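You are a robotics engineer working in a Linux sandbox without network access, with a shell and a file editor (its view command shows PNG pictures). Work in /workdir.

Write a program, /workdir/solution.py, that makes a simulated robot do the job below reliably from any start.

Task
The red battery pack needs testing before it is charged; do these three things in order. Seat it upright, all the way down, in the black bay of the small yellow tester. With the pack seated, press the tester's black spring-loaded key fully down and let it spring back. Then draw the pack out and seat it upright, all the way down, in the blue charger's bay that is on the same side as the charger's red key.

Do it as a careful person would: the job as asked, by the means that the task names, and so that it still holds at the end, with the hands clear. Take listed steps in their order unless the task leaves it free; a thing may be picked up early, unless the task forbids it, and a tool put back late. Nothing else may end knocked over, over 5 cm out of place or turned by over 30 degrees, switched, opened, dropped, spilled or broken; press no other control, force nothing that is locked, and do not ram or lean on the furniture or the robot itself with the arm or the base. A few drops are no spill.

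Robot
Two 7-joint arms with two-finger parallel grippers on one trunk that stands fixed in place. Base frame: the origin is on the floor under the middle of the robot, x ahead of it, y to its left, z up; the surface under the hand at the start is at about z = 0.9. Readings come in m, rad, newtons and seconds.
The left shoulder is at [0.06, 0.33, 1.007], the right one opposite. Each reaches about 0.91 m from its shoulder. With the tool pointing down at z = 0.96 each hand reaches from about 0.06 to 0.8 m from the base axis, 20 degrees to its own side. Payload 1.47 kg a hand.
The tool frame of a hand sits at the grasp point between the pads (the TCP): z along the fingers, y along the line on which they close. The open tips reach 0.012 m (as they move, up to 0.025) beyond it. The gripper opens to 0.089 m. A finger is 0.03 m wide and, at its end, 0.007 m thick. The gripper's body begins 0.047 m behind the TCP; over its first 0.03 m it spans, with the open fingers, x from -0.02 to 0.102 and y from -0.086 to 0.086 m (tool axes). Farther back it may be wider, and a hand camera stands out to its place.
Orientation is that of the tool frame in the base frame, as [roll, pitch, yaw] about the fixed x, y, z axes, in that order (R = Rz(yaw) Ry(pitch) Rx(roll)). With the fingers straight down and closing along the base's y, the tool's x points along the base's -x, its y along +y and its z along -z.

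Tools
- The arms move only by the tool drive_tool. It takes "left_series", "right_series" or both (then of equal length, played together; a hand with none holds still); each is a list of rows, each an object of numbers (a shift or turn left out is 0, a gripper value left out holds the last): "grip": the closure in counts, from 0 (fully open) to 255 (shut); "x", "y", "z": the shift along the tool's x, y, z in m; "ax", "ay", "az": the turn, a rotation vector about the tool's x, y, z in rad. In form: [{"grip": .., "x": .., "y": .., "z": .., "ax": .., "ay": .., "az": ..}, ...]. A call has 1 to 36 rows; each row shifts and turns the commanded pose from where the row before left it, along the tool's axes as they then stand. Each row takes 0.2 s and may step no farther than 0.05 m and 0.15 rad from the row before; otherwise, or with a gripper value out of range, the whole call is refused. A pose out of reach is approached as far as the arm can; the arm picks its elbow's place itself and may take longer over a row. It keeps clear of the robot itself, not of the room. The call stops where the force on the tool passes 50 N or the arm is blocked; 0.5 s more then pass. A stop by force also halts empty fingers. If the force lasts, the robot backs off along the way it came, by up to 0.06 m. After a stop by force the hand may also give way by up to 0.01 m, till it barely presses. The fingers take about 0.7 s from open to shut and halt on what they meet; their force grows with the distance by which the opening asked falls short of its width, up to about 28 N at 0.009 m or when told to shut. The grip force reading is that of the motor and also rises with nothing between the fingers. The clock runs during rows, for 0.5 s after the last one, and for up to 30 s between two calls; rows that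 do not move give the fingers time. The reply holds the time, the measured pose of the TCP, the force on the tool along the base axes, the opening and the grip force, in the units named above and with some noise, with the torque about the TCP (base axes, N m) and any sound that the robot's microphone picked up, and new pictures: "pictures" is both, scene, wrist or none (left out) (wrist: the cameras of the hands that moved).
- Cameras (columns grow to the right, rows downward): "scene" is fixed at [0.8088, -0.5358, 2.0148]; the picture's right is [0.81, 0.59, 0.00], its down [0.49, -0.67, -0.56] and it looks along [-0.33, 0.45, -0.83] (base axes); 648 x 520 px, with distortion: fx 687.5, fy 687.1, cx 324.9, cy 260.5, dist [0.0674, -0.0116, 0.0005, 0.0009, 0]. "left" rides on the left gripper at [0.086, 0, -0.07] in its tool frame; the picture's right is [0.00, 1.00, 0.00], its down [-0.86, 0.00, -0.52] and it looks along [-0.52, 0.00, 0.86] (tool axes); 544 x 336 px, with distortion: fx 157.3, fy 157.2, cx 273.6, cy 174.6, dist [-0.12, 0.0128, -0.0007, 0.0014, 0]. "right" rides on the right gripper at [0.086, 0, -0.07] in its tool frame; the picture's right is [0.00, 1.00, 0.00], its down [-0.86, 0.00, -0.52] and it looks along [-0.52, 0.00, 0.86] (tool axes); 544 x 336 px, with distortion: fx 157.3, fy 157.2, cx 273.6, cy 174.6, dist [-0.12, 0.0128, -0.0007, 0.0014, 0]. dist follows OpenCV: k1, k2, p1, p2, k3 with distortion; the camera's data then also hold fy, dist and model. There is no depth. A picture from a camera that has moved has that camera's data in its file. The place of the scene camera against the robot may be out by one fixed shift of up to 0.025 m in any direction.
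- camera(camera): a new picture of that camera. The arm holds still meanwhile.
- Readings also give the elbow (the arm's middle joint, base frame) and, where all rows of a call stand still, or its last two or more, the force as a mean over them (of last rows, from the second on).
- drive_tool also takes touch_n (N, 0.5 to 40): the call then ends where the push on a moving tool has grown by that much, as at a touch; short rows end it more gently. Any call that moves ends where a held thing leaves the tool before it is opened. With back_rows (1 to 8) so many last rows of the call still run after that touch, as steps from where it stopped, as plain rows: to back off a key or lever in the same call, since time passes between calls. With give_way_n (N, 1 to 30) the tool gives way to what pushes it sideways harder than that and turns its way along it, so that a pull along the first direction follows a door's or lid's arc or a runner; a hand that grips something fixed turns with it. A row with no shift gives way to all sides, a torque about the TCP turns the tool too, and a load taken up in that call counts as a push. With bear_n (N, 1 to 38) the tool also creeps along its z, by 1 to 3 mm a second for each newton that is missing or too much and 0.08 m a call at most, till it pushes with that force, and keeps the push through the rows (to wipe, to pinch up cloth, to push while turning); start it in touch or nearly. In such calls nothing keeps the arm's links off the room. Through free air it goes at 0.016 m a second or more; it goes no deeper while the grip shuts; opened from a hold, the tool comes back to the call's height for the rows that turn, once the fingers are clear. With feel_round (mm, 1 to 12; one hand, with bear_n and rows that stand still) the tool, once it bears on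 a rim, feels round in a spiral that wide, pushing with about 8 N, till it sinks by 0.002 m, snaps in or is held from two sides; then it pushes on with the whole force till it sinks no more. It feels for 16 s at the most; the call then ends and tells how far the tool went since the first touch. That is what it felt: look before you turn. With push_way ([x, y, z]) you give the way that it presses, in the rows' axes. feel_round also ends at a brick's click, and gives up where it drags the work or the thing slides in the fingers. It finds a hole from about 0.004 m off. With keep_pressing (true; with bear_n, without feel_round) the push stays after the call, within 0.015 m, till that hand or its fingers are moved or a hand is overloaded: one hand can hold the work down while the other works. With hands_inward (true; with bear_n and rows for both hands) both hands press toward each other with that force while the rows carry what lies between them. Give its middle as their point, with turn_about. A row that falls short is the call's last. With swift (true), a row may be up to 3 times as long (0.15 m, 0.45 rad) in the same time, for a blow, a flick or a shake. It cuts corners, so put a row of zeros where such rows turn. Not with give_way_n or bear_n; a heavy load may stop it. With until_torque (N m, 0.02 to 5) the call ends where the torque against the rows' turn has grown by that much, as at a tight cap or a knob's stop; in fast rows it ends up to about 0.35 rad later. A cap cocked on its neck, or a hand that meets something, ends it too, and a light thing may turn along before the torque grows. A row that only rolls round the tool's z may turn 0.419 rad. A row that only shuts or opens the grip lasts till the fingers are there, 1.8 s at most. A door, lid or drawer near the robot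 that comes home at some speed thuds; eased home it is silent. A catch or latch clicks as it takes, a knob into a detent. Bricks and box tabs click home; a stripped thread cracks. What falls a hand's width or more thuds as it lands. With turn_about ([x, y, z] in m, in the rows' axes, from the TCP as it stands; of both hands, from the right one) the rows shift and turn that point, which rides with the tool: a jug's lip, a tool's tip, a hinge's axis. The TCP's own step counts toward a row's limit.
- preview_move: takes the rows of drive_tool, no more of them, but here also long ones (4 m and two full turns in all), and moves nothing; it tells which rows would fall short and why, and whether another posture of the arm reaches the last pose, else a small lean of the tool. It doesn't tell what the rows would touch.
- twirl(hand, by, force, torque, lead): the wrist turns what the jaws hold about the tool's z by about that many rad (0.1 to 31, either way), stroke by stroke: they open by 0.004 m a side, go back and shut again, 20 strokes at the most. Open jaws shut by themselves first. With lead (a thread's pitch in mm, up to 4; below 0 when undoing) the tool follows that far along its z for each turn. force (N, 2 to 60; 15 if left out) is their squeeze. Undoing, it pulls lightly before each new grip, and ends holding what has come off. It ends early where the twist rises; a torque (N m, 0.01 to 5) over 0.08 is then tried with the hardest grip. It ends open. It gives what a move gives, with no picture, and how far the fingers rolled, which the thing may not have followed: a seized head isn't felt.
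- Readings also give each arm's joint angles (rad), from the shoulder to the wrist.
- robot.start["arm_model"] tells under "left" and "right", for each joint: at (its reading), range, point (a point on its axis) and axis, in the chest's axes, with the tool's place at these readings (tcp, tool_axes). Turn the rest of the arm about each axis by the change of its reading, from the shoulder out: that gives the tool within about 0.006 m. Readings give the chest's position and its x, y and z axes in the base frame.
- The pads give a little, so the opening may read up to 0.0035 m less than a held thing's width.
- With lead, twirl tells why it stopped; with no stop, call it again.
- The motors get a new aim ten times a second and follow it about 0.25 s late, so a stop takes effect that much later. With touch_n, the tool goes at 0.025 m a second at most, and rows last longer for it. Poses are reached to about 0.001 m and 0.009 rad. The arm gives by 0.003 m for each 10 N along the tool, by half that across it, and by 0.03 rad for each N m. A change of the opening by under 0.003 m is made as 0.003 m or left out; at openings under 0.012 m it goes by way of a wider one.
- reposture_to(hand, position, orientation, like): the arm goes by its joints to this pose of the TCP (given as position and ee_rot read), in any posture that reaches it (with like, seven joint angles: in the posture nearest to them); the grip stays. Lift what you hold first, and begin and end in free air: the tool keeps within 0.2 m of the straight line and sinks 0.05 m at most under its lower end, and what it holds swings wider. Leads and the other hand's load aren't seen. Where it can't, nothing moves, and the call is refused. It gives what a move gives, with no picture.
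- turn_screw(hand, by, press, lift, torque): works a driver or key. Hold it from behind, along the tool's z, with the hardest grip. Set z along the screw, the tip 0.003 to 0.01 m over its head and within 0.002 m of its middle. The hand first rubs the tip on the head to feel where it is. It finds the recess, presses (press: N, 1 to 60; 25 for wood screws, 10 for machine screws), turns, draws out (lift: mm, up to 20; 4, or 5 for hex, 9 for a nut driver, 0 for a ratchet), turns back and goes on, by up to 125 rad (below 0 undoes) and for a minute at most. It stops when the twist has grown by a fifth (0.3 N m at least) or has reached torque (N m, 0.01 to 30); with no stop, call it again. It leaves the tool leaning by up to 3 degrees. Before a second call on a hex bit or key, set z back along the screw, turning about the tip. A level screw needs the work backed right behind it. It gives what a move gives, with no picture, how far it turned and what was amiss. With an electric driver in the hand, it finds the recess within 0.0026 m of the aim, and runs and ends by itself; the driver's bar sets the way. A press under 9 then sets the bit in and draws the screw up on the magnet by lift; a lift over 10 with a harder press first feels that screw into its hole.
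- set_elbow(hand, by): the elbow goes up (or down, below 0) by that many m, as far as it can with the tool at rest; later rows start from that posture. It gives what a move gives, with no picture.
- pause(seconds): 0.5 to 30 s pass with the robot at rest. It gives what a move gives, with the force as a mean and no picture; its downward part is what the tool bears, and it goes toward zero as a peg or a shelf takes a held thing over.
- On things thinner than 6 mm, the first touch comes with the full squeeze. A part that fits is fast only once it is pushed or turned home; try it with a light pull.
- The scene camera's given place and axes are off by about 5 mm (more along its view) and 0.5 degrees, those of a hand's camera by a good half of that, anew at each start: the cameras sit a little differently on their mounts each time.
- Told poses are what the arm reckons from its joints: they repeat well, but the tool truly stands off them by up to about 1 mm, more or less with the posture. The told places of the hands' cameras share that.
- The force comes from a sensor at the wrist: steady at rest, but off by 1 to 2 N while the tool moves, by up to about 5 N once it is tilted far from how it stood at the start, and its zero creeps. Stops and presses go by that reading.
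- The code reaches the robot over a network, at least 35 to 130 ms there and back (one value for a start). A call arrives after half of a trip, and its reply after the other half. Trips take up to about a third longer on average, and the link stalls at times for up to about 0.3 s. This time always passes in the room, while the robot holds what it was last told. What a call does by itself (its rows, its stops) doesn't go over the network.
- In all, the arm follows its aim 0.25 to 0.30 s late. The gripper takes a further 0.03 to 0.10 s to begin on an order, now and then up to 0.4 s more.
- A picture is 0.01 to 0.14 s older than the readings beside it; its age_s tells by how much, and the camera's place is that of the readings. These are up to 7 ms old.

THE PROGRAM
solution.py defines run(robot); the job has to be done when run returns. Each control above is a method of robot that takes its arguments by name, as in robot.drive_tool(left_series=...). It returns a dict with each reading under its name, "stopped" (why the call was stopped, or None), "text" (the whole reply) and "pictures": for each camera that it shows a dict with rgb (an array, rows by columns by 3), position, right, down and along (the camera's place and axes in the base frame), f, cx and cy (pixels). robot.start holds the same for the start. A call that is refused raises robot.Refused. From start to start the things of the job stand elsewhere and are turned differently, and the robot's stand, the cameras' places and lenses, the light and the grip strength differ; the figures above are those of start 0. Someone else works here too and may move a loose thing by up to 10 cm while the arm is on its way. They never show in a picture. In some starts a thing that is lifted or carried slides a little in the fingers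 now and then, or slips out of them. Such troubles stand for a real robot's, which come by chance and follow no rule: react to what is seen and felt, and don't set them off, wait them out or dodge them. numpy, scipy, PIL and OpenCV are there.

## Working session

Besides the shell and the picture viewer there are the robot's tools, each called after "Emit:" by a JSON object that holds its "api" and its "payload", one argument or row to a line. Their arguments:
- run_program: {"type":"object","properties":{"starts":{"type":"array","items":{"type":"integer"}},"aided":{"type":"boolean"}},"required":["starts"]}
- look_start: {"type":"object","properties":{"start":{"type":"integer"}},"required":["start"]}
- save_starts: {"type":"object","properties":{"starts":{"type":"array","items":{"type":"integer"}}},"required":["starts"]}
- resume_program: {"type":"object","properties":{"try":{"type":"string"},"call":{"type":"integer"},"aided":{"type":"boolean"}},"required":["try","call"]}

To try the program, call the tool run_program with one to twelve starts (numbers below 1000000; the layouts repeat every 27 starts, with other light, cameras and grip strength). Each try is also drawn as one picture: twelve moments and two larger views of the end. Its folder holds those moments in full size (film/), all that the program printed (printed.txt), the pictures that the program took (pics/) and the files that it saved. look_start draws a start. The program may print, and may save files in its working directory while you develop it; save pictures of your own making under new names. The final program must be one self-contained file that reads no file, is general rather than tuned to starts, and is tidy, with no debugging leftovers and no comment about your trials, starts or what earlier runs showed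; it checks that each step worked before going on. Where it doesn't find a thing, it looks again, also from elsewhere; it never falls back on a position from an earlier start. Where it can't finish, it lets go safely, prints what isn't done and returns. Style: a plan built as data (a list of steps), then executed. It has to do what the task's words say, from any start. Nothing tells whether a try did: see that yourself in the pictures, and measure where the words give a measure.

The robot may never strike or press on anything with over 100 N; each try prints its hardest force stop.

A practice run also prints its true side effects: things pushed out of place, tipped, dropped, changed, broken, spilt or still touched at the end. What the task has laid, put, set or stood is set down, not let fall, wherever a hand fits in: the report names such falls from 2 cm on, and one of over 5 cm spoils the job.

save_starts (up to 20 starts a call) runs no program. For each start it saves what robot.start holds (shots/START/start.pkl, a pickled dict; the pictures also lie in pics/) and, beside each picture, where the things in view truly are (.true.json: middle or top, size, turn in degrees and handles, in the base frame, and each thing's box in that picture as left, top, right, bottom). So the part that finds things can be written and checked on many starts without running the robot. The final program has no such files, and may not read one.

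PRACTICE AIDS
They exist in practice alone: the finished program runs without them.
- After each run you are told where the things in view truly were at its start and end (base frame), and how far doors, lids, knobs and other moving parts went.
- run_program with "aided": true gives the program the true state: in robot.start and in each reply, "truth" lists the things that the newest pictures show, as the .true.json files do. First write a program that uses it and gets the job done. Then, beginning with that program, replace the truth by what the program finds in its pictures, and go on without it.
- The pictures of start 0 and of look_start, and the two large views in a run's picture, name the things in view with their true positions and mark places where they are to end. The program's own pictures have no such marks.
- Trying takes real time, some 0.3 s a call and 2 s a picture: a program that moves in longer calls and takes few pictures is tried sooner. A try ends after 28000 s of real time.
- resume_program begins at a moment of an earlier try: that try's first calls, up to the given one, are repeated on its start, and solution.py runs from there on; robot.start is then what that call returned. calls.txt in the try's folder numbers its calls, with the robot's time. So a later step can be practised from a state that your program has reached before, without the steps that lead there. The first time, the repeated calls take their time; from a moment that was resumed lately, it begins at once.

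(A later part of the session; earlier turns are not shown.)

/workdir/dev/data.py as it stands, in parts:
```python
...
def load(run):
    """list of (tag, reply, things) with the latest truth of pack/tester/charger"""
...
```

Emit:
{"api": "run_program", "payload": {
  "starts": [14,16,18,19,1,2,3,5],
  "aided": true
}}

```text
start 14: the program ran to its end; ended at 443 s after 274 calls; force stops 0; side effects: none; picture: runs/011_start14/film.png
truly, at the start (base frame, m): battery pack middle [0.23, -0.132, 0.932], turned -152.0 degrees; tester bay top [0.629, 0.012, 0.937], turned -90.0 degrees; test key middle [0.597, -0.022, 0.935], slid to -0.0 (shut 0.0, open 0.002); charger right bay top [0.778, -0.021, 0.947], turned -90.0 degrees; battery pack middle [0.45, -0.22, 0.932], turned -90.0 degrees; knurled shaft cap middle [0.545, -0.185, 0.942], turned -90.0 degrees; knurled shaft cap middle [0.565, -0.125, 0.942], turned -90.0 degrees; brushless motor middle [0.545, -0.185, 0.922], turned -90.0 degrees; insulating tape middle [0.525, 0.0, 0.909], turned -90.0 degrees; brushless motor middle [0.565, -0.125, 0.922], turned -90.0 degrees; soldering iron cord middle [0.596, 0.161, 0.906]; battery tester middle [0.615, 0.0, 0.929], turned -90.0 degrees; nail brush middle [0.525, 0.37, 0.917], turned -86.0 degrees
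truly, at the end (base frame, m): battery pack middle [0.778, -0.021, 0.979], turned -91.0 degrees; tester bay top [0.629, 0.012, 0.937], turned -90.0 degrees; test key middle [0.596, -0.022, 0.935], slid to -0.0 (shut 0.0, open 0.002); charger right bay top [0.778, -0.021, 0.947], turned -90.0 degrees; knurled shaft cap middle [0.545, -0.185, 0.942], turned -90.0 degrees; knurled shaft cap middle [0.565, -0.125, 0.942], turned -90.0 degrees; battery pack middle [0.45, -0.22, 0.932], turned -90.0 degrees; brushless motor middle [0.545, -0.185, 0.922], turned -90.0 degrees; brushless motor middle [0.565, -0.125, 0.922], turned -90.0 degrees; insulating tape middle [0.525, 0.0, 0.909], turned -90.0 degrees; nut middle [0.655, -0.135, 0.907], turned -90.0 degrees; nut middle [0.655, -0.195, 0.907], turned -56.0 degrees; nut middle [0.667, -0.165, 0.907], turned -73.0 degrees; battery tester middle [0.614, 0.0, 0.929], turned -90.0 degrees; nut middle [0.667, -0.225, 0.907], turned -39.0 degrees; hex key middle [0.72, -0.17, 0.905], turned -80.0 degrees
truly, parts that move: test key slides from 0 (shut) to 2 (open) mm: -0 at the start, -0 to 2 on the way, -0 at the end; soldering station power key slides from 0 (shut) to 2 (open) mm: -0 at the start, -0 to -0 on the way, -0 at the end; temperature dial turns from 0 (shut) to 270 (open) degrees: 90 at the start, 90 to 90 on the way, 90 at the end; charger power key slides from 0 (shut) to 2 (open) mm: -0 at the start, -0 to -0 on the way, -0 at the end
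practice drop insert>fly 3 0.56
Setback (seat the pack in the charger, on the side of its red key): the pack has slipped out
Setback (seat the pack in the charger, on the side of its red key): the pack had to be set down anew
Setback (seat the pack in the charger, on the side of its red key): the pack had to be set down anew
Done: the pack is tested and seated in the charger.

start 16: the program ran to its end; ended at 540 s after 339 calls; force stops 0; side effects: none; picture: runs/011_start16/film.png
truly, at the start (base frame, m): battery pack middle [0.317, 0.001, 0.932], turned 136.0 degrees; tester bay top [0.629, 0.112, 0.937], turned -90.0 degrees; test key middle [0.597, 0.078, 0.935], slid to -0.0 (shut 0.0, open 0.002); charger right bay top [0.778, 0.079, 0.947], turned -90.0 degrees; battery pack middle [0.45, -0.12, 0.932], turned -90.0 degrees; knurled shaft cap middle [0.545, -0.085, 0.942], turned -90.0 degrees; knurled shaft cap middle [0.565, -0.025, 0.942], turned -90.0 degrees; brushless motor middle [0.545, -0.085, 0.922], turned -90.0 degrees; brushless motor middle [0.565, -0.025, 0.922], turned -90.0 degrees; insulating tape middle [0.525, 0.1, 0.909], turned -90.0 degrees; nut middle [0.655, -0.095, 0.907], turned -56.0 degrees; nut middle [0.655, -0.035, 0.907], turned -90.0 degrees; nut middle [0.667, -0.125, 0.907], turned -39.0 degrees; nut middle [0.667, -0.065, 0.907], turned -73.0 degrees; battery tester middle [0.615, 0.1, 0.929], turned -90.0 degrees; soldering iron cord middle [0.596, 0.261, 0.906]
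truly, at the end (base frame, m): battery pack middle [0.778, 0.079, 0.979], turned -90.0 degrees; tester bay top [0.629, 0.112, 0.937], turned -90.0 degrees; test key middle [0.597, 0.078, 0.935], slid to -0.0 (shut 0.0, open 0.002); charger right bay top [0.778, 0.079, 0.947], turned -90.0 degrees; insulating tape middle [0.512, 0.112, 0.909], turned -86.0 degrees; battery tester middle [0.615, 0.1, 0.929], turned -90.0 degrees; knurled shaft cap middle [0.565, -0.025, 0.942], turned -90.0 degrees; soldering iron cord middle [0.596, 0.261, 0.906]; brushless motor middle [0.565, -0.025, 0.922], turned -90.0 degrees; knurled shaft cap middle [0.545, -0.085, 0.942], turned -90.0 degrees; brushless motor middle [0.545, -0.085, 0.922], turned -90.0 degrees; battery pack middle [0.45, -0.12, 0.932], turned -90.0 degrees; nut middle [0.655, -0.035, 0.907], turned -90.0 degrees; battery charger middle [0.77, 0.105, 0.934], turned -90.0 degrees; nut middle [0.667, -0.065, 0.907], turned -73.0 degrees; foam wrist rest middle [0.544, -0.446, 0.913]
truly, parts that move: test key slides from 0 (shut) to 2 (open) mm: -0 at the start, -0 to -0 on the way, -0 at the end; soldering station power key slides from 0 (shut) to 2 (open) mm: -0 at the start, -0 to -0 on the way, -0 at the end; temperature dial turns from 0 (shut) to 270 (open) degrees: 90 at the start, 90 to 90 on the way, 90 at the end; charger power key slides from 0 (shut) to 2 (open) mm: -0 at the start, -0 to -0 on the way, -0 at the end; third motor phase lead third length turns from 0 (shut) to 100 (open) degrees: -0 at the start, -0 to -0 on the way, -0 at the end; first motor phase lead third length turns from 0 (shut) to 100 (open) degrees: -0 at the start, -0 to -0 on the way, -0 at the end; second motor phase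 lead third length turns from 0 (shut) to 100 (open) degrees: -0 at the start, -0 to -0 on the way, -0 at the end; red jumper wire fourth length turns from 0 (shut) to 100 (open) degrees: 0 at the start, 0 to 0 on the way, 0 at the end
practice drop insert>fly 2 0.42
Setback (seat the pack in the tester): the pack has slipped out
Setback (seat the pack in the tester): the pack had to be set down anew
Setback (seat the pack in the tester): stopped in row 5 (right hand): the held thing left the tool; the commanded pose is now the measured one
Setback (seat the pack in the tester): the fingers did not close on the pack
Setback (seat the pack in the tester): the pack had to be set down anew
Done: the pack is tested and seated in the charger.

start 18: the program ran to its end; ended at 1070 s after 731 calls; force stops 0; side effects: none; picture: runs/011_start18/film.png
truly, at the start (base frame, m): battery pack middle [0.415, -0.183, 0.932], turned -20.0 degrees; tester bay top [0.679, 0.012, 0.937], turned -90.0 degrees; test key middle [0.647, -0.022, 0.935], slid to -0.0 (shut 0.0, open 0.002); charger right bay top [0.828, -0.021, 0.947], turned -90.0 degrees; battery pack middle [0.5, -0.22, 0.932], turned -90.0 degrees; knurled shaft cap middle [0.595, -0.185, 0.942], turned -90.0 degrees; brushless motor middle [0.595, -0.185, 0.922], turned -90.0 degrees; knurled shaft cap middle [0.615, -0.125, 0.942], turned -90.0 degrees; brushless motor middle [0.615, -0.125, 0.922], turned -90.0 degrees; insulating tape middle [0.575, 0.0, 0.909], turned -90.0 degrees; soldering iron cord middle [0.646, 0.161, 0.906]; nail brush middle [0.575, 0.37, 0.917], turned -86.0 degrees
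truly, at the end (base frame, m): battery pack middle [0.828, -0.021, 0.979], turned -90.0 degrees; tester bay top [0.675, 0.012, 0.937], turned -91.0 degrees; test key middle [0.643, -0.021, 0.935], slid to -0.0 (shut 0.0, open 0.002); charger right bay top [0.828, -0.021, 0.947], turned -90.0 degrees; battery pack middle [0.5, -0.22, 0.932], turned -90.0 degrees; knurled shaft cap middle [0.595, -0.185, 0.942], turned -90.0 degrees; knurled shaft cap middle [0.615, -0.125, 0.942], turned -90.0 degrees; brushless motor middle [0.595, -0.185, 0.922], turned -90.0 degrees; brushless motor middle [0.615, -0.125, 0.922], turned -90.0 degrees; insulating tape middle [0.575, 0.0, 0.909], turned -90.0 degrees; battery tester middle [0.661, 0.0, 0.929], turned -91.0 degrees; nut middle [0.705, -0.135, 0.907], turned -90.0 degrees; nut middle [0.705, -0.195, 0.907], turned -56.0 degrees; nut middle [0.717, -0.165, 0.907], turned -73.0 degrees; nut middle [0.717, -0.225, 0.907], turned -39.0 degrees; hex key middle [0.77, -0.17, 0.905], turned -80.0 degrees
truly, parts that move: test key slides from 0 (shut) to 2 (open) mm: -0 at the start, -0 to 2 on the way, -0 at the end; soldering station power key slides from 0 (shut) to 2 (open) mm: -0 at the start, -0 to -0 on the way, -0 at the end; temperature dial turns from 0 (shut) to 270 (open) degrees: 90 at the start, 90 to 90 on the way, 90 at the end; charger power key slides from 0 (shut) to 2 (open) mm: -0 at the start, -0 to -0 on the way, -0 at the end
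Setback (seat the pack in the tester): stopped in row 5 (right hand): the held thing left the tool; the commanded pose is now the measured one
practice drop insert>fly 4 0.4
Setback (seat the pack in the charger, on the side of its red key): the pack has slipped out
Setback (seat the pack in the charger, on the side of its red key): the pack had to be set down anew
Setback (seat the pack in the charger, on the side of its red key): the pack had to be set down anew
Setback (seat the pack in the charger, on the side of its red key): the pack had to be set down anew
Setback (seat the pack in the charger, on the side of its red key): stopped in row 6 (left hand): the held thing left the tool; the commanded pose is now the measured one
Setback (seat the pack in the charger, on the side of its red key): the pack had to be set down anew
Setback (seat the pack in the charger, on the side of its red key): stopped in row 5 (right hand): the held thing left the tool; the commanded pose is now the measured one
Setback (seat the pack in the charger, on the side of its red key): stopped in row 5 (right hand): the held thing left the tool; the commanded pose is now the measured one
Setback (seat the pack in the charger, on the side of its red key): stopped in row 7 (right hand): the held thing left the tool; the commanded pose is now the measured one
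Setback (seat the pack in the charger, on the side of its red key): stopped in row 7 (right hand): the held thing left the tool; the commanded pose is now the measured one
Setback (seat the pack in the charger, on the side of its red key): the fingers did not close on the pack
Setback (seat the pack in the charger, on the side of its red key): the pack had to be set down anew
Done: the pack is tested and seated in the charger.

start 19: the program ran to its end; ended at 1210 s after 930 calls; force stops 0; side effects: none; picture: runs/011_start19/film.png
truly, at the start (base frame, m): battery pack middle [0.384, -0.218, 0.932], turned 19.0 degrees; tester bay top [0.629, 0.112, 0.937], turned -90.0 degrees; test key middle [0.597, 0.078, 0.935], slid to -0.0 (shut 0.0, open 0.002); charger right bay top [0.778, 0.079, 0.947], turned -90.0 degrees; battery pack middle [0.45, -0.12, 0.932], turned -90.0 degrees; knurled shaft cap middle [0.545, -0.085, 0.942], turned -90.0 degrees; brushless motor middle [0.545, -0.085, 0.922], turned -90.0 degrees; knurled shaft cap middle [0.565, -0.025, 0.942], turned -90.0 degrees; insulating tape middle [0.525, 0.1, 0.909], turned -90.0 degrees; brushless motor middle [0.565, -0.025, 0.922], turned -90.0 degrees; soldering iron cord middle [0.596, 0.261, 0.906]; battery tester middle [0.615, 0.1, 0.929], turned -90.0 degrees
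truly, at the end (base frame, m): battery pack middle [0.391, -0.011, 0.932], turned -90.0 degrees; tester bay top [0.629, 0.112, 0.937], turned -90.0 degrees; test key middle [0.597, 0.078, 0.935], slid to -0.0 (shut 0.0, open 0.002); charger right bay top [0.778, 0.079, 0.947], turned -90.0 degrees; insulating tape middle [0.481, 0.087, 0.909], turned -89.0 degrees; battery tester middle [0.615, 0.1, 0.929], turned -90.0 degrees; knurled shaft cap middle [0.565, -0.025, 0.942], turned -90.0 degrees; soldering iron cord middle [0.596, 0.261, 0.906]; brushless motor middle [0.565, -0.025, 0.922], turned -90.0 degrees; knurled shaft cap middle [0.545, -0.085, 0.942], turned -90.0 degrees; brushless motor middle [0.545, -0.085, 0.922], turned -90.0 degrees; battery pack middle [0.45, -0.12, 0.932], turned -90.0 degrees; nut middle [0.655, -0.035, 0.907], turned -90.0 degrees; battery charger middle [0.77, 0.105, 0.934], turned -90.0 degrees; nut middle [0.667, -0.065, 0.907], turned -73.0 degrees; foam wrist rest middle [0.544, -0.446, 0.913]
truly, parts that move: test key slides from 0 (shut) to 2 (open) mm: -0 at the start, -0 to -0 on the way, -0 at the end; red jumper wire fourth length turns from 0 (shut) to 100 (open) degrees: 0 at the start, 0 to 0 on the way, 0 at the end; third motor phase lead third length turns from 0 (shut) to 100 (open) degrees: -0 at the start, -0 to -0 on the way, -0 at the end; black jumper wire fourth length turns from 0 (shut) to 100 (open) degrees: 0 at the start, 0 to 0 on the way, 0 at the end; front sensor cable third length turns from 0 (shut) to 100 (open) degrees: -0 at the start, -0 to -0 on the way, -0 at the end; charger power key slides from 0 (shut) to 2 (open) mm: -0 at the start, -0 to -0 on the way, -0 at the end; soldering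 station power key slides from 0 (shut) to 2 (open) mm: -0 at the start, -0 to -0 on the way, -0 at the end; temperature dial turns from 0 (shut) to 270 (open) degrees: 90 at the start, 90 to 90 on the way, 90 at the end
practice drop insert>fly 2 0.93
Setback (seat the pack in the tester): the pack has slipped out
Setback (seat the pack in the tester): there is no spot within reach for the pack
Setback (seat the pack in the tester): the pack had to be set down anew
Setback (seat the pack in the tester): the pack had to be set down anew
Setback (seat the pack in the tester): the pack had to be set down anew
Setback (seat the pack in the tester): the left arm finds no way there
Setback (seat the pack in the tester): the left arm finds no way there
Setback (seat the pack in the tester): the left arm finds no way there
Setback (seat the pack in the tester): the left arm finds no way there
Setback (seat the pack in the tester): the left arm finds no way there
Setback (seat the pack in the tester): the left arm finds no way there
Setback (seat the pack in the tester): the left arm finds no way there
Setback (seat the pack in the tester): the left arm finds no way there
Setback (seat the pack in the tester): the left arm finds no way there
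Setback (seat the pack in the tester): the left arm finds no way there
Not done: seat the pack in the tester; press the tester's key; seat the pack in the charger, on the side of its red key; clear the hands

start 1: the program ran to its end; ended at 436 s after 281 calls; force stops 0; side effects: none; picture: runs/011_start1/film.png
truly, at the start (base frame, m): battery pack middle [0.342, 0.191, 0.932], turned -131.0 degrees; tester bay top [0.579, 0.062, 0.937], turned -90.0 degrees; test key middle [0.547, 0.028, 0.935], slid to -0.0 (shut 0.0, open 0.002); charger right bay top [0.728, 0.029, 0.947], turned -90.0 degrees; battery pack middle [0.4, -0.17, 0.932], turned -90.0 degrees; knurled shaft cap middle [0.495, -0.135, 0.942], turned -90.0 degrees; knurled shaft cap middle [0.515, -0.075, 0.942], turned -90.0 degrees; brushless motor middle [0.495, -0.135, 0.922], turned -90.0 degrees; brushless motor middle [0.515, -0.075, 0.922], turned -90.0 degrees; insulating tape middle [0.475, 0.05, 0.909], turned -90.0 degrees; soldering iron cord middle [0.546, 0.211, 0.906]; battery tester middle [0.565, 0.05, 0.929], turned -90.0 degrees; nail brush middle [0.475, 0.42, 0.917], turned -86.0 degrees; nut middle [0.605, -0.085, 0.907], turned -90.0 degrees; nut middle [0.605, -0.145, 0.907], turned -56.0 degrees; nut middle [0.617, -0.115, 0.907], turned -73.0 degrees
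truly, at the end (base frame, m): battery pack middle [0.728, 0.029, 0.979], turned -90.0 degrees; tester bay top [0.579, 0.062, 0.937], turned -90.0 degrees; test key middle [0.547, 0.028, 0.935], slid to -0.0 (shut 0.0, open 0.002); charger right bay top [0.728, 0.029, 0.947], turned -90.0 degrees; soldering iron cord middle [0.546, 0.211, 0.906]; insulating tape middle [0.475, 0.05, 0.909], turned -90.0 degrees; battery tester middle [0.565, 0.05, 0.929], turned -90.0 degrees; knurled shaft cap middle [0.515, -0.075, 0.942], turned -90.0 degrees; brushless motor middle [0.515, -0.075, 0.922], turned -90.0 degrees; soldering iron middle [0.706, 0.285, 0.936], turned -90.0 degrees; circuit board middle [0.57, 0.365, 0.905], turned -96.0 degrees; soldering station middle [0.75, 0.18, 0.943], turned -90.0 degrees; battery charger middle [0.72, 0.055, 0.934], turned -90.0 degrees; nail brush middle [0.475, 0.42, 0.917], turned -86.0 degrees; knurled shaft cap middle [0.495, -0.135, 0.942], turned -90.0 degrees; foam wrist rest middle [0.494, -0.496, 0.913]
truly, parts that move: test key slides from 0 (shut) to 2 (open) mm: -0 at the start, -0 to 2 on the way, -0 at the end; soldering station power key slides from 0 (shut) to 2 (open) mm: -0 at the start, -0 to -0 on the way, -0 at the end; temperature dial turns from 0 (shut) to 270 (open) degrees: 90 at the start, 90 to 90 on the way, 90 at the end; third motor phase lead third length turns from 0 (shut) to 100 (open) degrees: -0 at the start, -0 to -0 on the way, -0 at the end; first motor phase lead third length turns from 0 (shut) to 100 (open) degrees: -0 at the start, -0 to -0 on the way, -0 at the end; second motor phase lead third length turns from 0 (shut) to 100 (open) degrees: -0 at the start, -0 to -0 on the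 way, -0 at the end; charger power key slides from 0 (shut) to 2 (open) mm: -0 at the start, -0 to -0 on the way, -0 at the end
practice drop take>rise>move 1 0.5
Setback (seat the pack in the tester): the pack has slipped out
Setback (seat the pack in the charger, on the side of its red key): stopped in row 4 (left hand): the held thing left the tool; the commanded pose is now the measured one
Setback (seat the pack in the charger, on the side of its red key): the pack had to be set down anew
Setback (seat the pack in the charger, on the side of its red key): the pack had to be set down anew
Done: the pack is tested and seated in the charger.

start 2: the program ran to its end; ended at 773 s after 470 calls; force stops 0; side effects: none; picture: runs/011_start2/film.png
truly, at the start (base frame, m): battery pack middle [0.286, -0.012, 0.932], turned -142.0 degrees; tester bay top [0.629, 0.012, 0.937], turned -90.0 degrees; test key middle [0.597, -0.022, 0.935], slid to -0.0 (shut 0.0, open 0.002); charger right bay top [0.778, -0.021, 0.947], turned -90.0 degrees; battery pack middle [0.45, -0.22, 0.932], turned -90.0 degrees; knurled shaft cap middle [0.545, -0.185, 0.942], turned -90.0 degrees; insulating tape middle [0.525, 0.0, 0.909], turned -90.0 degrees; knurled shaft cap middle [0.565, -0.125, 0.942], turned -90.0 degrees; brushless motor middle [0.545, -0.185, 0.922], turned -90.0 degrees; soldering iron cord middle [0.596, 0.161, 0.906]; brushless motor middle [0.565, -0.125, 0.922], turned -90.0 degrees; battery tester middle [0.615, 0.0, 0.929], turned -90.0 degrees; nail brush middle [0.525, 0.37, 0.917], turned -86.0 degrees; circuit board middle [0.62, 0.315, 0.905], turned -96.0 degrees; nut middle [0.655, -0.195, 0.907], turned -56.0 degrees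; nut middle [0.655, -0.135, 0.907], turned -90.0 degrees
truly, at the end (base frame, m): battery pack middle [0.777, -0.02, 0.979], turned -90.0 degrees; tester bay top [0.629, 0.012, 0.937], turned -90.0 degrees; test key middle [0.597, -0.022, 0.935], slid to -0.0 (shut 0.0, open 0.002); charger right bay top [0.778, -0.021, 0.947], turned -90.0 degrees; knurled shaft cap middle [0.545, -0.185, 0.942], turned -90.0 degrees; knurled shaft cap middle [0.565, -0.125, 0.942], turned -90.0 degrees; battery pack middle [0.45, -0.22, 0.932], turned -90.0 degrees; brushless motor middle [0.545, -0.185, 0.922], turned -90.0 degrees; brushless motor middle [0.565, -0.125, 0.922], turned -90.0 degrees; insulating tape middle [0.525, 0.0, 0.909], turned -90.0 degrees; nut middle [0.655, -0.135, 0.907], turned -90.0 degrees; nut middle [0.655, -0.195, 0.907], turned -56.0 degrees; nut middle [0.667, -0.165, 0.907], turned -73.0 degrees; battery tester middle [0.615, 0.0, 0.929], turned -90.0 degrees; nut middle [0.667, -0.225, 0.907], turned -39.0 degrees; hex key middle [0.72, -0.17, 0.905], turned -80.0 degrees
truly, parts that move: test key slides from 0 (shut) to 2 (open) mm: -0 at the start, -0 to 2 on the way, -0 at the end; temperature dial turns from 0 (shut) to 270 (open) degrees: 90 at the start, 90 to 90 on the way, 90 at the end; soldering station power key slides from 0 (shut) to 2 (open) mm: -0 at the start, -0 to -0 on the way, -0 at the end; front sensor cable third length turns from 0 (shut) to 100 (open) degrees: -0 at the start, -0 to -0 on the way, -0 at the end; charger power key slides from 0 (shut) to 2 (open) mm: -0 at the start, -0 to -0 on the way, -0 at the end
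practice drop take>rise>move 1 0.64
Setback (seat the pack in the tester): the pack has slipped out
Setback (seat the pack in the tester): the pack had to be set down anew
Setback (seat the pack in the tester): stopped in row 1 (left hand): the held thing left the tool; the commanded pose is now the measured one
Setback (seat the pack in the charger, on the side of its red key): the right arm finds no way there
Setback (seat the pack in the charger, on the side of its red key): stopped in row 11 (right hand): the held thing left the tool; the commanded pose is now the measured one
Setback (seat the pack in the charger, on the side of its red key): stopped in row 6 (right hand): the held thing left the tool; the commanded pose is now the measured one
Setback (seat the pack in the charger, on the side of its red key): the right arm finds no way there
Setback (seat the pack in the charger, on the side of its red key): the fingers did not close on the pack
Setback (seat the pack in the charger, on the side of its red key): the pack had to be set down anew
Done: the pack is tested and seated in the charger.

start 3: the program ran to its end; ended at 303 s after 191 calls; force stops 0; side effects: none; picture: runs/011_start3/film.png
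truly, at the start (base frame, m): battery pack middle [0.431, 0.099, 0.932], turned -148.0 degrees; tester bay top [0.629, 0.062, 0.937], turned -90.0 degrees; test key middle [0.597, 0.028, 0.935], slid to -0.0 (shut 0.0, open 0.002); charger right bay top [0.778, 0.029, 0.947], turned -90.0 degrees; insulating tape middle [0.525, 0.05, 0.909], turned -90.0 degrees; battery pack middle [0.45, -0.17, 0.932], turned -90.0 degrees; soldering iron cord middle [0.596, 0.211, 0.906]; nail brush middle [0.525, 0.42, 0.917], turned -86.0 degrees; knurled shaft cap middle [0.545, -0.135, 0.942], turned -90.0 degrees; knurled shaft cap middle [0.565, -0.075, 0.942], turned -90.0 degrees; battery tester middle [0.615, 0.05, 0.929], turned -90.0 degrees; brushless motor middle [0.545, -0.135, 0.922], turned -90.0 degrees; brushless motor middle [0.565, -0.075, 0.922], turned -90.0 degrees; circuit board middle [0.62, 0.365, 0.905], turned -96.0 degrees
truly, at the end (base frame, m): battery pack middle [0.779, 0.03, 0.979], turned -90.0 degrees; tester bay top [0.629, 0.062, 0.937], turned -90.0 degrees; test key middle [0.597, 0.028, 0.935], slid to -0.0 (shut 0.0, open 0.002); charger right bay top [0.778, 0.029, 0.947], turned -90.0 degrees; insulating tape middle [0.525, 0.05, 0.909], turned -90.0 degrees; soldering iron cord middle [0.596, 0.211, 0.906]; battery tester middle [0.615, 0.05, 0.929], turned -90.0 degrees; knurled shaft cap middle [0.565, -0.075, 0.942], turned -90.0 degrees; brushless motor middle [0.565, -0.075, 0.922], turned -90.0 degrees; nail brush middle [0.525, 0.42, 0.917], turned -86.0 degrees; circuit board middle [0.62, 0.365, 0.905], turned -96.0 degrees; knurled shaft cap middle [0.545, -0.135, 0.942], turned -90.0 degrees; soldering iron middle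 [0.756, 0.285, 0.936], turned -90.0 degrees; brushless motor middle [0.545, -0.135, 0.922], turned -90.0 degrees; nut middle [0.655, -0.085, 0.907], turned -90.0 degrees; battery charger middle [0.77, 0.055, 0.934], turned -90.0 degrees
truly, parts that move: test key slides from 0 (shut) to 2 (open) mm: -0 at the start, -0 to -0 on the way, -0 at the end; soldering station power key slides from 0 (shut) to 2 (open) mm: -0 at the start, -0 to -0 on the way, -0 at the end; temperature dial turns from 0 (shut) to 270 (open) degrees: 90 at the start, 90 to 90 on the way, 90 at the end; charger power key slides from 0 (shut) to 2 (open) mm: -0 at the start, -0 to -0 on the way, -0 at the end; third motor phase lead third length turns from 0 (shut) to 100 (open) degrees: -0 at the start, -0 to -0 on the way, -0 at the end
practice drop insert>fly 2 0.2
Setback (seat the pack in the tester): the pack has slipped out
Setback (seat the pack in the tester): the pack had to be set down anew
Done: the pack is tested and seated in the charger.

start 5: the program ran to its end; ended at 586 s after 382 calls; force stops 0; side effects: none; picture: runs/011_start5/film.png
truly, at the start (base frame, m): battery pack middle [0.498, 0.058, 0.932], turned 144.0 degrees; tester bay top [0.679, 0.112, 0.937], turned -90.0 degrees; test key middle [0.647, 0.078, 0.935], slid to -0.0 (shut 0.0, open 0.002); charger right bay top [0.828, 0.079, 0.947], turned -90.0 degrees; insulating tape middle [0.575, 0.1, 0.909], turned -90.0 degrees; battery pack middle [0.5, -0.12, 0.932], turned -90.0 degrees; soldering iron cord middle [0.646, 0.261, 0.906]; battery tester middle [0.665, 0.1, 0.929], turned -90.0 degrees; nail brush middle [0.575, 0.47, 0.917], turned -86.0 degrees; knurled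 shaft cap middle [0.595, -0.085, 0.942], turned -90.0 degrees; knurled shaft cap middle [0.615, -0.025, 0.942], turned -90.0 degrees; brushless motor middle [0.595, -0.085, 0.922], turned -90.0 degrees; brushless motor middle [0.615, -0.025, 0.922], turned -90.0 degrees; circuit board middle [0.67, 0.415, 0.905], turned -96.0 degrees
truly, at the end (base frame, m): battery pack middle [0.826, 0.079, 0.979], turned -91.0 degrees; tester bay top [0.679, 0.112, 0.937], turned -90.0 degrees; test key middle [0.647, 0.078, 0.935], slid to -0.0 (shut 0.0, open 0.002); charger right bay top [0.827, 0.079, 0.947], turned -91.0 degrees; insulating tape middle [0.575, 0.1, 0.909], turned -90.0 degrees; battery tester middle [0.665, 0.1, 0.929], turned -90.0 degrees; knurled shaft cap middle [0.615, -0.025, 0.942], turned -90.0 degrees; soldering iron cord middle [0.646, 0.261, 0.906]; brushless motor middle [0.615, -0.025, 0.922], turned -90.0 degrees; knurled shaft cap middle [0.595, -0.085, 0.942], turned -90.0 degrees; battery pack middle [0.5, -0.12, 0.932], turned -90.0 degrees; brushless motor middle [0.595, -0.085, 0.922], turned -90.0 degrees; nut middle [0.705, -0.035, 0.907], turned -90.0 degrees; temperature dial middle [0.779, 0.252, 0.929], turned to 90.0 degrees (shut 0.0, open 270.0); nut middle [0.717, -0.065, 0.907], turned -73.0 degrees; nail brush middle [0.575, 0.47, 0.917], turned -86.0 degrees
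truly, parts that move: test key slides from 0 (shut) to 2 (open) mm: -0 at the start, -0 to 2 on the way, -0 at the end; soldering station power key slides from 0 (shut) to 2 (open) mm: -0 at the start, -0 to -0 on the way, -0 at the end; charger power key slides from 0 (shut) to 2 (open) mm: -0 at the start, -0 to -0 on the way, -0 at the end; temperature dial turns from 0 (shut) to 270 (open) degrees: 90 at the start, 90 to 90 on the way, 90 at the end; third motor phase lead third length turns from 0 (shut) to 100 (open) degrees: -0 at the start, -0 to -0 on the way, -0 at the end; first motor phase lead third length turns from 0 (shut) to 100 (open) degrees: -0 at the start, -0 to -0 on the way, -0 at the end; red jumper wire fourth length turns from 0 (shut) to 100 (open) degrees: 0 at the start, 0 to 0 on the way, 0 at the end
practice drop take>rise>move 1 0.89
Setback (seat the pack in the tester): the pack has slipped out
Setback (seat the pack in the tester): the pack had to be set down anew
Setback (seat the pack in the tester): the pack had to be set down anew
Setback (seat the pack in the tester): stopped in row 6 (left hand): the held thing left the tool; the commanded pose is now the measured one
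Setback (seat the pack in the tester): stopped in row 7 (left hand): the held thing left the tool; the commanded pose is now the measured one
Setback (seat the pack in the tester): stopped in row 5 (left hand): the held thing left the tool; the commanded pose is now the measured one
Done: the pack is tested and seated in the charger.
```

```bash
cd /workdir && for r in 011_start3 011_start16 011_start14; do echo == $r; grep -n "press_key" runs/$r/notes.txt | cut -c1-200; done; ls runs/011_start3 runs/011_start3/film
```

```text
== 011_start3
140:[144 237.2] press_key>fly l [ 596.1   28.3 1064.7] F [-0.3, 0.1, 0.0] w 0.0493 q7 0.412  
141:[145 238.5] press_key>grip l [ 596.1   28.6 1065. ] F [-0.3, 0.2, -0.1] w 0.0 q7 0.41  
142:[146 239.6] press_key>check_seated>look_at>look l [ 596.1   28.6 1065. ] F [0.0, 0.2, 0.0] w 0.0 q7 0.41  
145:[147 240.6] press_key>move l [ 596.1   28.6 1065. ] F [0.0, 0.4, 0.0] w 0.0 q7 0.41  
146:[148 245.1] press_key>feel>move l [598.   28.3 970.7] F [0.2, 0.3, 0.0] w 0.0 q7 0.506  
147:[149 246.1] press_key>settle>feel>move l [596.   27.5 971.9] F [0.2, 0.7, 0.0] w 0.0 q7 0.494  
148:[150 246.9] press_key>settle>feel>move l [596.3  28.6 971.7] F [0.0, 0.4, -0.2] w 0.0 q7 0.506  
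149:[151 249.2] press_key>press>move l [596.5  28.6 963.7] F [0.1, 0.3, 2.1] w 0.0 q7 0.517 click stopped in row 8 (left hand): the force on the tool changed by as much
150:[152 250.5] press_key>press>move l [596.4  28.7 963.4] F [-1.1, 1.4, 5.0] w 0.0 q7 0.518  
151:[153 251.8] press_key>press>move l [596.3  28.7 963.3] F [-2.7, 2.5, 8.2] w 0.0 q7 0.522  
152:[154 253.1] press_key>press>move l [596.3  28.7 963.2] F [-4.3, 3.4, 12.2] w 0.0 q7 0.524  
153:[155 255.0] press_key>move l [596.8  29.2 974.6] F [-0.1, 0.2, 0.0] w 0.0 q7 0.501  
154:[156 256.7] press_key>rise>move l [ 596.8   28.9 1064.6] F [0.0, 0.2, 0.0] w 0.0 q7 0.417  
155:[157 257.7] press_key>check_seated>look_at>look l [ 596.9   28.8 1064.5] F [0.1, 0.2, 0.1] w 0.0 q7 0.419  
== 011_start16
270:[288 475.5] press_key>fly l [ 596.9   78.5 1065.5] F [0.0, -0.1, -0.4] w 0.0491 q7 0.309  
271:[289 476.7] press_key>grip l [ 596.9   78.1 1065.4] F [-0.1, -0.1, -0.1] w 0.0 q7 0.295  
272:[290 477.7] press_key>check_seated>look_at>look l [ 597.    78.1 1065.4] F [0.0, -0.3, -0.3] w 0.0 q7 0.295  
275:[291 478.6] press_key>move l [ 596.9   78.  1065.5] F [0.0, -0.2, -0.4] w 0.0 q7 0.309  
276:[292 483.0] press_key>feel>move l [596.5  78.6 969.9] F [-0.2, -0.1, -0.1] w 0.0 q7 0.319  
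277:[293 483.8] press_key>settle>feel>move l [596.3  77.6 972. ] F [-0.1, -0.1, -0.1] w 0.0 q7 0.321  
278:[294 484.6] press_key>settle>feel>move l [597.3  79.2 971.1] F [0.1, 0.1, 0.0] w 0.0 q7 0.319  
279:[295 485.4] press_key>settle>feel>move l [596.5  77.7 971.4] F [-0.1, 0.1, 0.0] w 0.0 q7 0.314  
280:[296 486.2] press_key>settle>feel>move l [596.4  78.6 971.5] F [-0.1, -0.3, 0.1] w 0.0 q7 0.319  
281:[297 488.4] press_key>press>move l [596.8  78.  963.3] F [0.1, -0.5, 1.7] w 0.0 q7 0.321 click stopped in row 9 (left hand): the force on the tool changed by as much
282:[298 489.6] press_key>press>move l [596.8  78.1 962.8] F [-1.3, 0.3, 4.9] w 0.0 q7 0.321  
283:[299 490.8] press_key>press>move l [596.7  78.1 962.8] F [-2.8, 1.4, 8.8] w 0.0 q7 0.323  
284:[300 492.1] press_key>press>move l [596.7  78.1 962.7] F [-4.9, 2.3, 12.8] w 0.0 q7 0.323  
285:[301 493.8] press_key>move l [596.4  78.1 974.2] F [-0.2, -0.1, 0.1] w 0.0 q7 0.319  
286:[302 495.4] press_key>rise>move l [ 596.7   78.  1064.2] F [-0.1, -0.1, -0.1] w 0.0 q7 0.297  
287:[303 496.4] press_key>check_seated>look_at>look l [ 596.8   78.  1064.2] F [-0.2, -0.1, -0.2] w 0.0 q7 0.297  
== 011_start14
65:[65 116.2] press_key>use>withdraw>fly r [ 299.3 -419.9 1178.4] F [0.5, 0.3, 0.0] w 0.0493 q7 -0.391  
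66:[68 121.7] press_key>fly l [ 596.4  -20.6 1065.8] F [-0.2, -0.3, -0.4] w 0.0888 q7 0.565  
67:[69 123.2] press_key>grip l [ 596.2  -20.3 1065. ] F [0.2, -0.1, -0.3] w 0.0 q7 0.565  
68:[70 124.2] press_key>check_seated>look_at>look l [ 596.2  -20.3 1065. ] F [0.3, -0.2, -0.2] w 0.0 q7 0.565  
71:[71 125.1] press_key>move l [ 596.7  -21.6 1065.2] F [0.3, -0.5, -0.3] w 0.0 q7 0.55  
72:[72 130.3] press_key>feel>move l [596.4 -23.1 971. ] F [0.2, -0.4, -0.1] w 0.0 q7 0.67  
73:[73 131.1] press_key>settle>feel>move l [596.1 -22.2 970.9] F [0.1, -0.7, -0.2] w 0.0 q7 0.668  
74:[74 131.9] press_key>settle>feel>move l [595.7 -20.9 972. ] F [-0.1, -0.8, -0.2] w 0.0 q7 0.665  
75:[75 132.8] press_key>settle>feel>move l [595.9 -22.1 971.2] F [-0.1, -0.3, -0.2] w 0.0 q7 0.681  
76:[76 134.9] press_key>press>move l [596.  -22.3 963.4] F [0.2, -0.1, 1.6] w 0.0 q7 0.693 click stopped in row 8 (left hand): the force on the tool changed by as much
77:[77 136.2] press_key>press>move l [595.9 -22.3 962.9] F [-0.7, 0.9, 4.4] w 0.0 q7 0.696  
78:[78 137.4] press_key>press>move l [595.9 -22.5 962.8] F [-2.2, 2.1, 8.2] w 0.0 q7 0.7  
79:[79 138.6] press_key>press>move l [595.9 -22.5 962.7] F [-3.5, 3.1, 11.8] w 0.0 q7 0.702  
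80:[80 140.4] press_key>move l [595.6 -21.9 973.5] F [0.2, -0.4, -0.5] w 0.0 q7 0.677  
81:[81 142.1] press_key>rise>move l [ 594.9  -21.9 1065.7] F [-0.1, -0.4, -0.5] w 0.0 q7 0.56  
82:[82 143.1] press_key>check_seated>look_at>look l [ 594.9  -22.  1065.4] F [0.0, -0.2, -0.2] w 0.0 q7 0.56  
runs/011_start3:
calls.txt
film
film.png
log2.pkl
notes.txt
pics
printed.txt
solution.py

runs/011_start3/film:
00_0s.png
01_24s.png
02_48s.png
03_70s.png
04_88s.png
05_109s.png
06_139s.png
07_175s.png
08_217s.png
09_237s.png
10_281s.png
11_303s.png
```

```bash
cd /workdir && python3 - <<'P'
import pickle
for run in ('011_start3','011_start16','011_start14'):
    log=pickle.load(open(f'runs/{run}/log2.pkl','rb'))
    print(run)
    for i,(n,kw,r,w) in enumerate(log):
        if isinstance(r,dict) and 'press_key' in w and n=='drive_tool':
            print('  ',i+1,r['time'],w,[{k:v for k,v in t.items() if k in('slid','centre','slid_to','state') or 'sli' in k} for t in r.get('truth',[]) if t['name']=='test key'], r.get('heard'))
P
head -5 runs/011_start3/calls.txt; wc -l runs/011_start3/calls.txt; grep -n " 249\| 25[0-5]" runs/011_start3/calls.txt | cut -c1-200
```

```text
011_start3
   144 237.2 press_key>fly [{'centre': [0.597, 0.028, 0.935]}] None
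   145 238.5 press_key>grip [{'centre': [0.597, 0.028, 0.935]}] None
   146 239.6 press_key>check_seated>look_at>look [] None
   147 240.6 press_key>move [] None
   148 245.1 press_key>feel>move [] None
   149 246.1 press_key>settle>feel>move [] None
   150 246.9 press_key>settle>feel>move [] None
   151 249.2 press_key>press>move [] click
   152 250.5 press_key>press>move [] None
   153 251.8 press_key>press>move [] None
   154 253.1 press_key>press>move [] None
   155 255.0 press_key>move [] None
   156 256.7 press_key>rise>move [] None
   157 257.7 press_key>check_seated>look_at>look [] None
011_start16
   288 475.5 press_key>fly [{'centre': [0.597, 0.078, 0.935]}] None
   289 476.7 press_key>grip [{'centre': [0.597, 0.078, 0.935]}] None
   290 477.7 press_key>check_seated>look_at>look [] None
   291 478.6 press_key>move [] None
   292 483.0 press_key>feel>move [] None
   293 483.8 press_key>settle>feel>move [] None
   294 484.6 press_key>settle>feel>move [] None
   295 485.4 press_key>settle>feel>move [] None
   296 486.2 press_key>settle>feel>move [] None
   297 488.4 press_key>press>move [] click
   298 489.6 press_key>press>move [] None
   299 490.8 press_key>press>move [] None
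   300 492.1 press_key>press>move [] None
   301 493.8 press_key>move [] None
   302 495.4 press_key>rise>move [] None
   303 496.4 press_key>check_seated>look_at>look [] None
011_start14
   65 116.2 press_key>use>withdraw>fly [{'centre': [0.597, -0.022, 0.935]}] None
   68 121.7 press_key>fly [{'centre': [0.597, -0.022, 0.935]}] None
   69 123.2 press_key>grip [{'centre': [0.597, -0.022, 0.935]}] None
   70 124.2 press_key>check_seated>look_at>look [{'centre': [0.597, -0.022, 0.935]}] None
   71 125.1 press_key>move [{'centre': [0.597, -0.022, 0.935]}] None
   72 130.3 press_key>feel>move [{'centre': [0.597, -0.022, 0.935]}] None
   73 131.1 press_key>settle>feel>move [{'centre': [0.597, -0.022, 0.935]}] None
   74 131.9 press_key>settle>feel>move [{'centre': [0.597, -0.022, 0.935]}] None
   75 132.8 press_key>settle>feel>move [{'centre': [0.597, -0.022, 0.935]}] None
   76 134.9 press_key>press>move [{'centre': [0.597, -0.022, 0.933]}] click
   77 136.2 press_key>press>move [{'centre': [0.597, -0.022, 0.933]}] None
   78 137.4 press_key>press>move [{'centre': [0.597, -0.022, 0.933]}] None
   79 138.6 press_key>press>move [{'centre': [0.597, -0.022, 0.933]}] None
   80 140.4 press_key>move [{'centre': [0.597, -0.022, 0.935]}] None
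   81 142.1 press_key>rise>move [{'centre': [0.597, -0.022, 0.935]}] None
   82 143.1 press_key>check_seated>look_at>look [{'centre': [0.597, -0.022, 0.935]}] None
1 0.2 s preview_move
2 7.5 s drive_tool
3 8.4 s drive_tool
4 8.5 s preview_move
5 15.6 s drive_tool
191 runs/011_start3/calls.txt
150:150 249.2 s drive_tool
151:151 250.5 s drive_tool
152:152 251.8 s drive_tool
153:153 253.1 s drive_tool
154:154 255.0 s drive_tool
```

```bash
cd /workdir && python3 - <<'P'
import pickle,glob
for run in sorted(glob.glob('runs/009*')+glob.glob('runs/011*')):
    log=pickle.load(open(f'{run}/log2.pkl','rb'))
    z=[[t['centre'][2] for t in r.get('truth',[]) if t['name']=='test key'] for n,kw,r,w in log if isinstance(r,dict) and 'press_key' in w and n=='drive_tool' and r['left_contact_force'][2]+r['right_contact_force'][2]>7]
    print(run,z)
P
cp solution.py /tmp/dev_solution.py
cat > solution.py <<'P'
def run(robot):
    for step in range(2):
        r = robot.drive_tool(left_series=[{}], pictures="both")
        print(r["left_contact_force"], [t for t in r.get("truth", []) if t["name"] == "test key"])
    robot.drive_tool(left_series=[{"z": -0.01}, {"z": -0.01}])
    r = robot.drive_tool(left_series=[{}], pictures="both")
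    print(r["left_contact_force"], [t for t in r.get("truth", []) if t["name"] == "test key"])
P
```

```text
runs/009_start1 [[0.933]]
runs/009_start10 [[0.933], [0.933]]
runs/009_start11 [[0.933], [0.933]]
runs/009_start12 []
runs/009_start2 [[0.933], [0.933]]
runs/009_start3 [[0.933], [0.933]]
runs/009_start4 [[0.933], [0.933]]
runs/009_start5 [[0.933], [0.933]]
runs/009_start6 [[0.933], [0.933]]
runs/009_start7 [[0.933]]
runs/009_start8 [[0.933], [0.933]]
runs/009_start9 [[0.933], [0.933]]
runs/011_start1 [[0.933]]
runs/011_start14 [[0.933], [0.933]]
runs/011_start16 [[], []]
runs/011_start18 [[0.933], [0.933]]
runs/011_start19 []
runs/011_start2 [[0.933], [0.933]]
runs/011_start3 [[], []]
runs/011_start5 [[0.933]]
```

Emit:
{"api": "resume_program", "payload": {
  "try": "011_start3",
  "call": 153,
  "aided": true
}}

```text
start 3: the program ran to its end; ended at 257 s after 4 calls; force stops 0; side effects: none; picture: runs/012_start3/film.png
truly, at the start (base frame, m): battery pack middle [0.431, 0.099, 0.932], turned -148.0 degrees; tester bay top [0.629, 0.062, 0.937], turned -90.0 degrees; test key middle [0.597, 0.028, 0.935], slid to -0.0 (shut 0.0, open 0.002); charger right bay top [0.778, 0.029, 0.947], turned -90.0 degrees; insulating tape middle [0.525, 0.05, 0.909], turned -90.0 degrees; battery pack middle [0.45, -0.17, 0.932], turned -90.0 degrees; soldering iron cord middle [0.596, 0.211, 0.906]; nail brush middle [0.525, 0.42, 0.917], turned -86.0 degrees; knurled shaft cap middle [0.545, -0.135, 0.942], turned -90.0 degrees; knurled shaft cap middle [0.565, -0.075, 0.942], turned -90.0 degrees; battery tester middle [0.615, 0.05, 0.929], turned -90.0 degrees; brushless motor middle [0.545, -0.135, 0.922], turned -90.0 degrees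; brushless motor middle [0.565, -0.075, 0.922], turned -90.0 degrees; circuit board middle [0.62, 0.365, 0.905], turned -96.0 degrees
truly, at the end (base frame, m): battery pack middle [0.63, 0.062, 0.969], turned -89.0 degrees; tester bay top [0.629, 0.062, 0.937], turned -90.0 degrees; charger right bay top [0.778, 0.029, 0.947], turned -90.0 degrees; battery tester middle [0.615, 0.05, 0.929], turned -90.0 degrees; insulating tape middle [0.525, 0.05, 0.909], turned -90.0 degrees; knurled shaft cap middle [0.565, -0.075, 0.942], turned -90.0 degrees; brushless motor middle [0.565, -0.075, 0.922], turned -90.0 degrees; nut middle [0.655, -0.085, 0.907], turned -90.0 degrees; charger power key middle [0.728, 0.021, 0.921], slid to -0.0 (shut 0.0, open 0.002); knurled shaft cap middle [0.545, -0.135, 0.942], turned -90.0 degrees; nut middle [0.667, -0.115, 0.907], turned -73.0 degrees; brushless motor middle [0.545, -0.135, 0.922], turned -90.0 degrees; soldering iron cord middle [0.596, 0.211, 0.906]; battery charger middle [0.77, 0.055, 0.934], turned -90.0 degrees; nut middle [0.655, -0.145, 0.907], turned -56.0 degrees; soldering station power key middle [0.738, 0.16, 0.941], slid to -0.0 (shut 0.0, open 0.002)
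truly, parts that move: test key slides from 0 (shut) to 2 (open) mm: -0 at the start, -0 to 2 on the way, 2 at the end; front sensor cable third length turns from 0 (shut) to 100 (open) degrees: -0 at the start, -0 to -0 on the way, -0 at the end; charger power key slides from 0 (shut) to 2 (open) mm: -0 at the start, -0 to -0 on the way, -0 at the end; soldering station power key slides from 0 (shut) to 2 (open) mm: -0 at the start, -0 to -0 on the way, -0 at the end
[-4.1, 3.5, 12.2] []
[-4.1, 3.5, 11.9] []
[0.0, 0.5, 0.0] []
```

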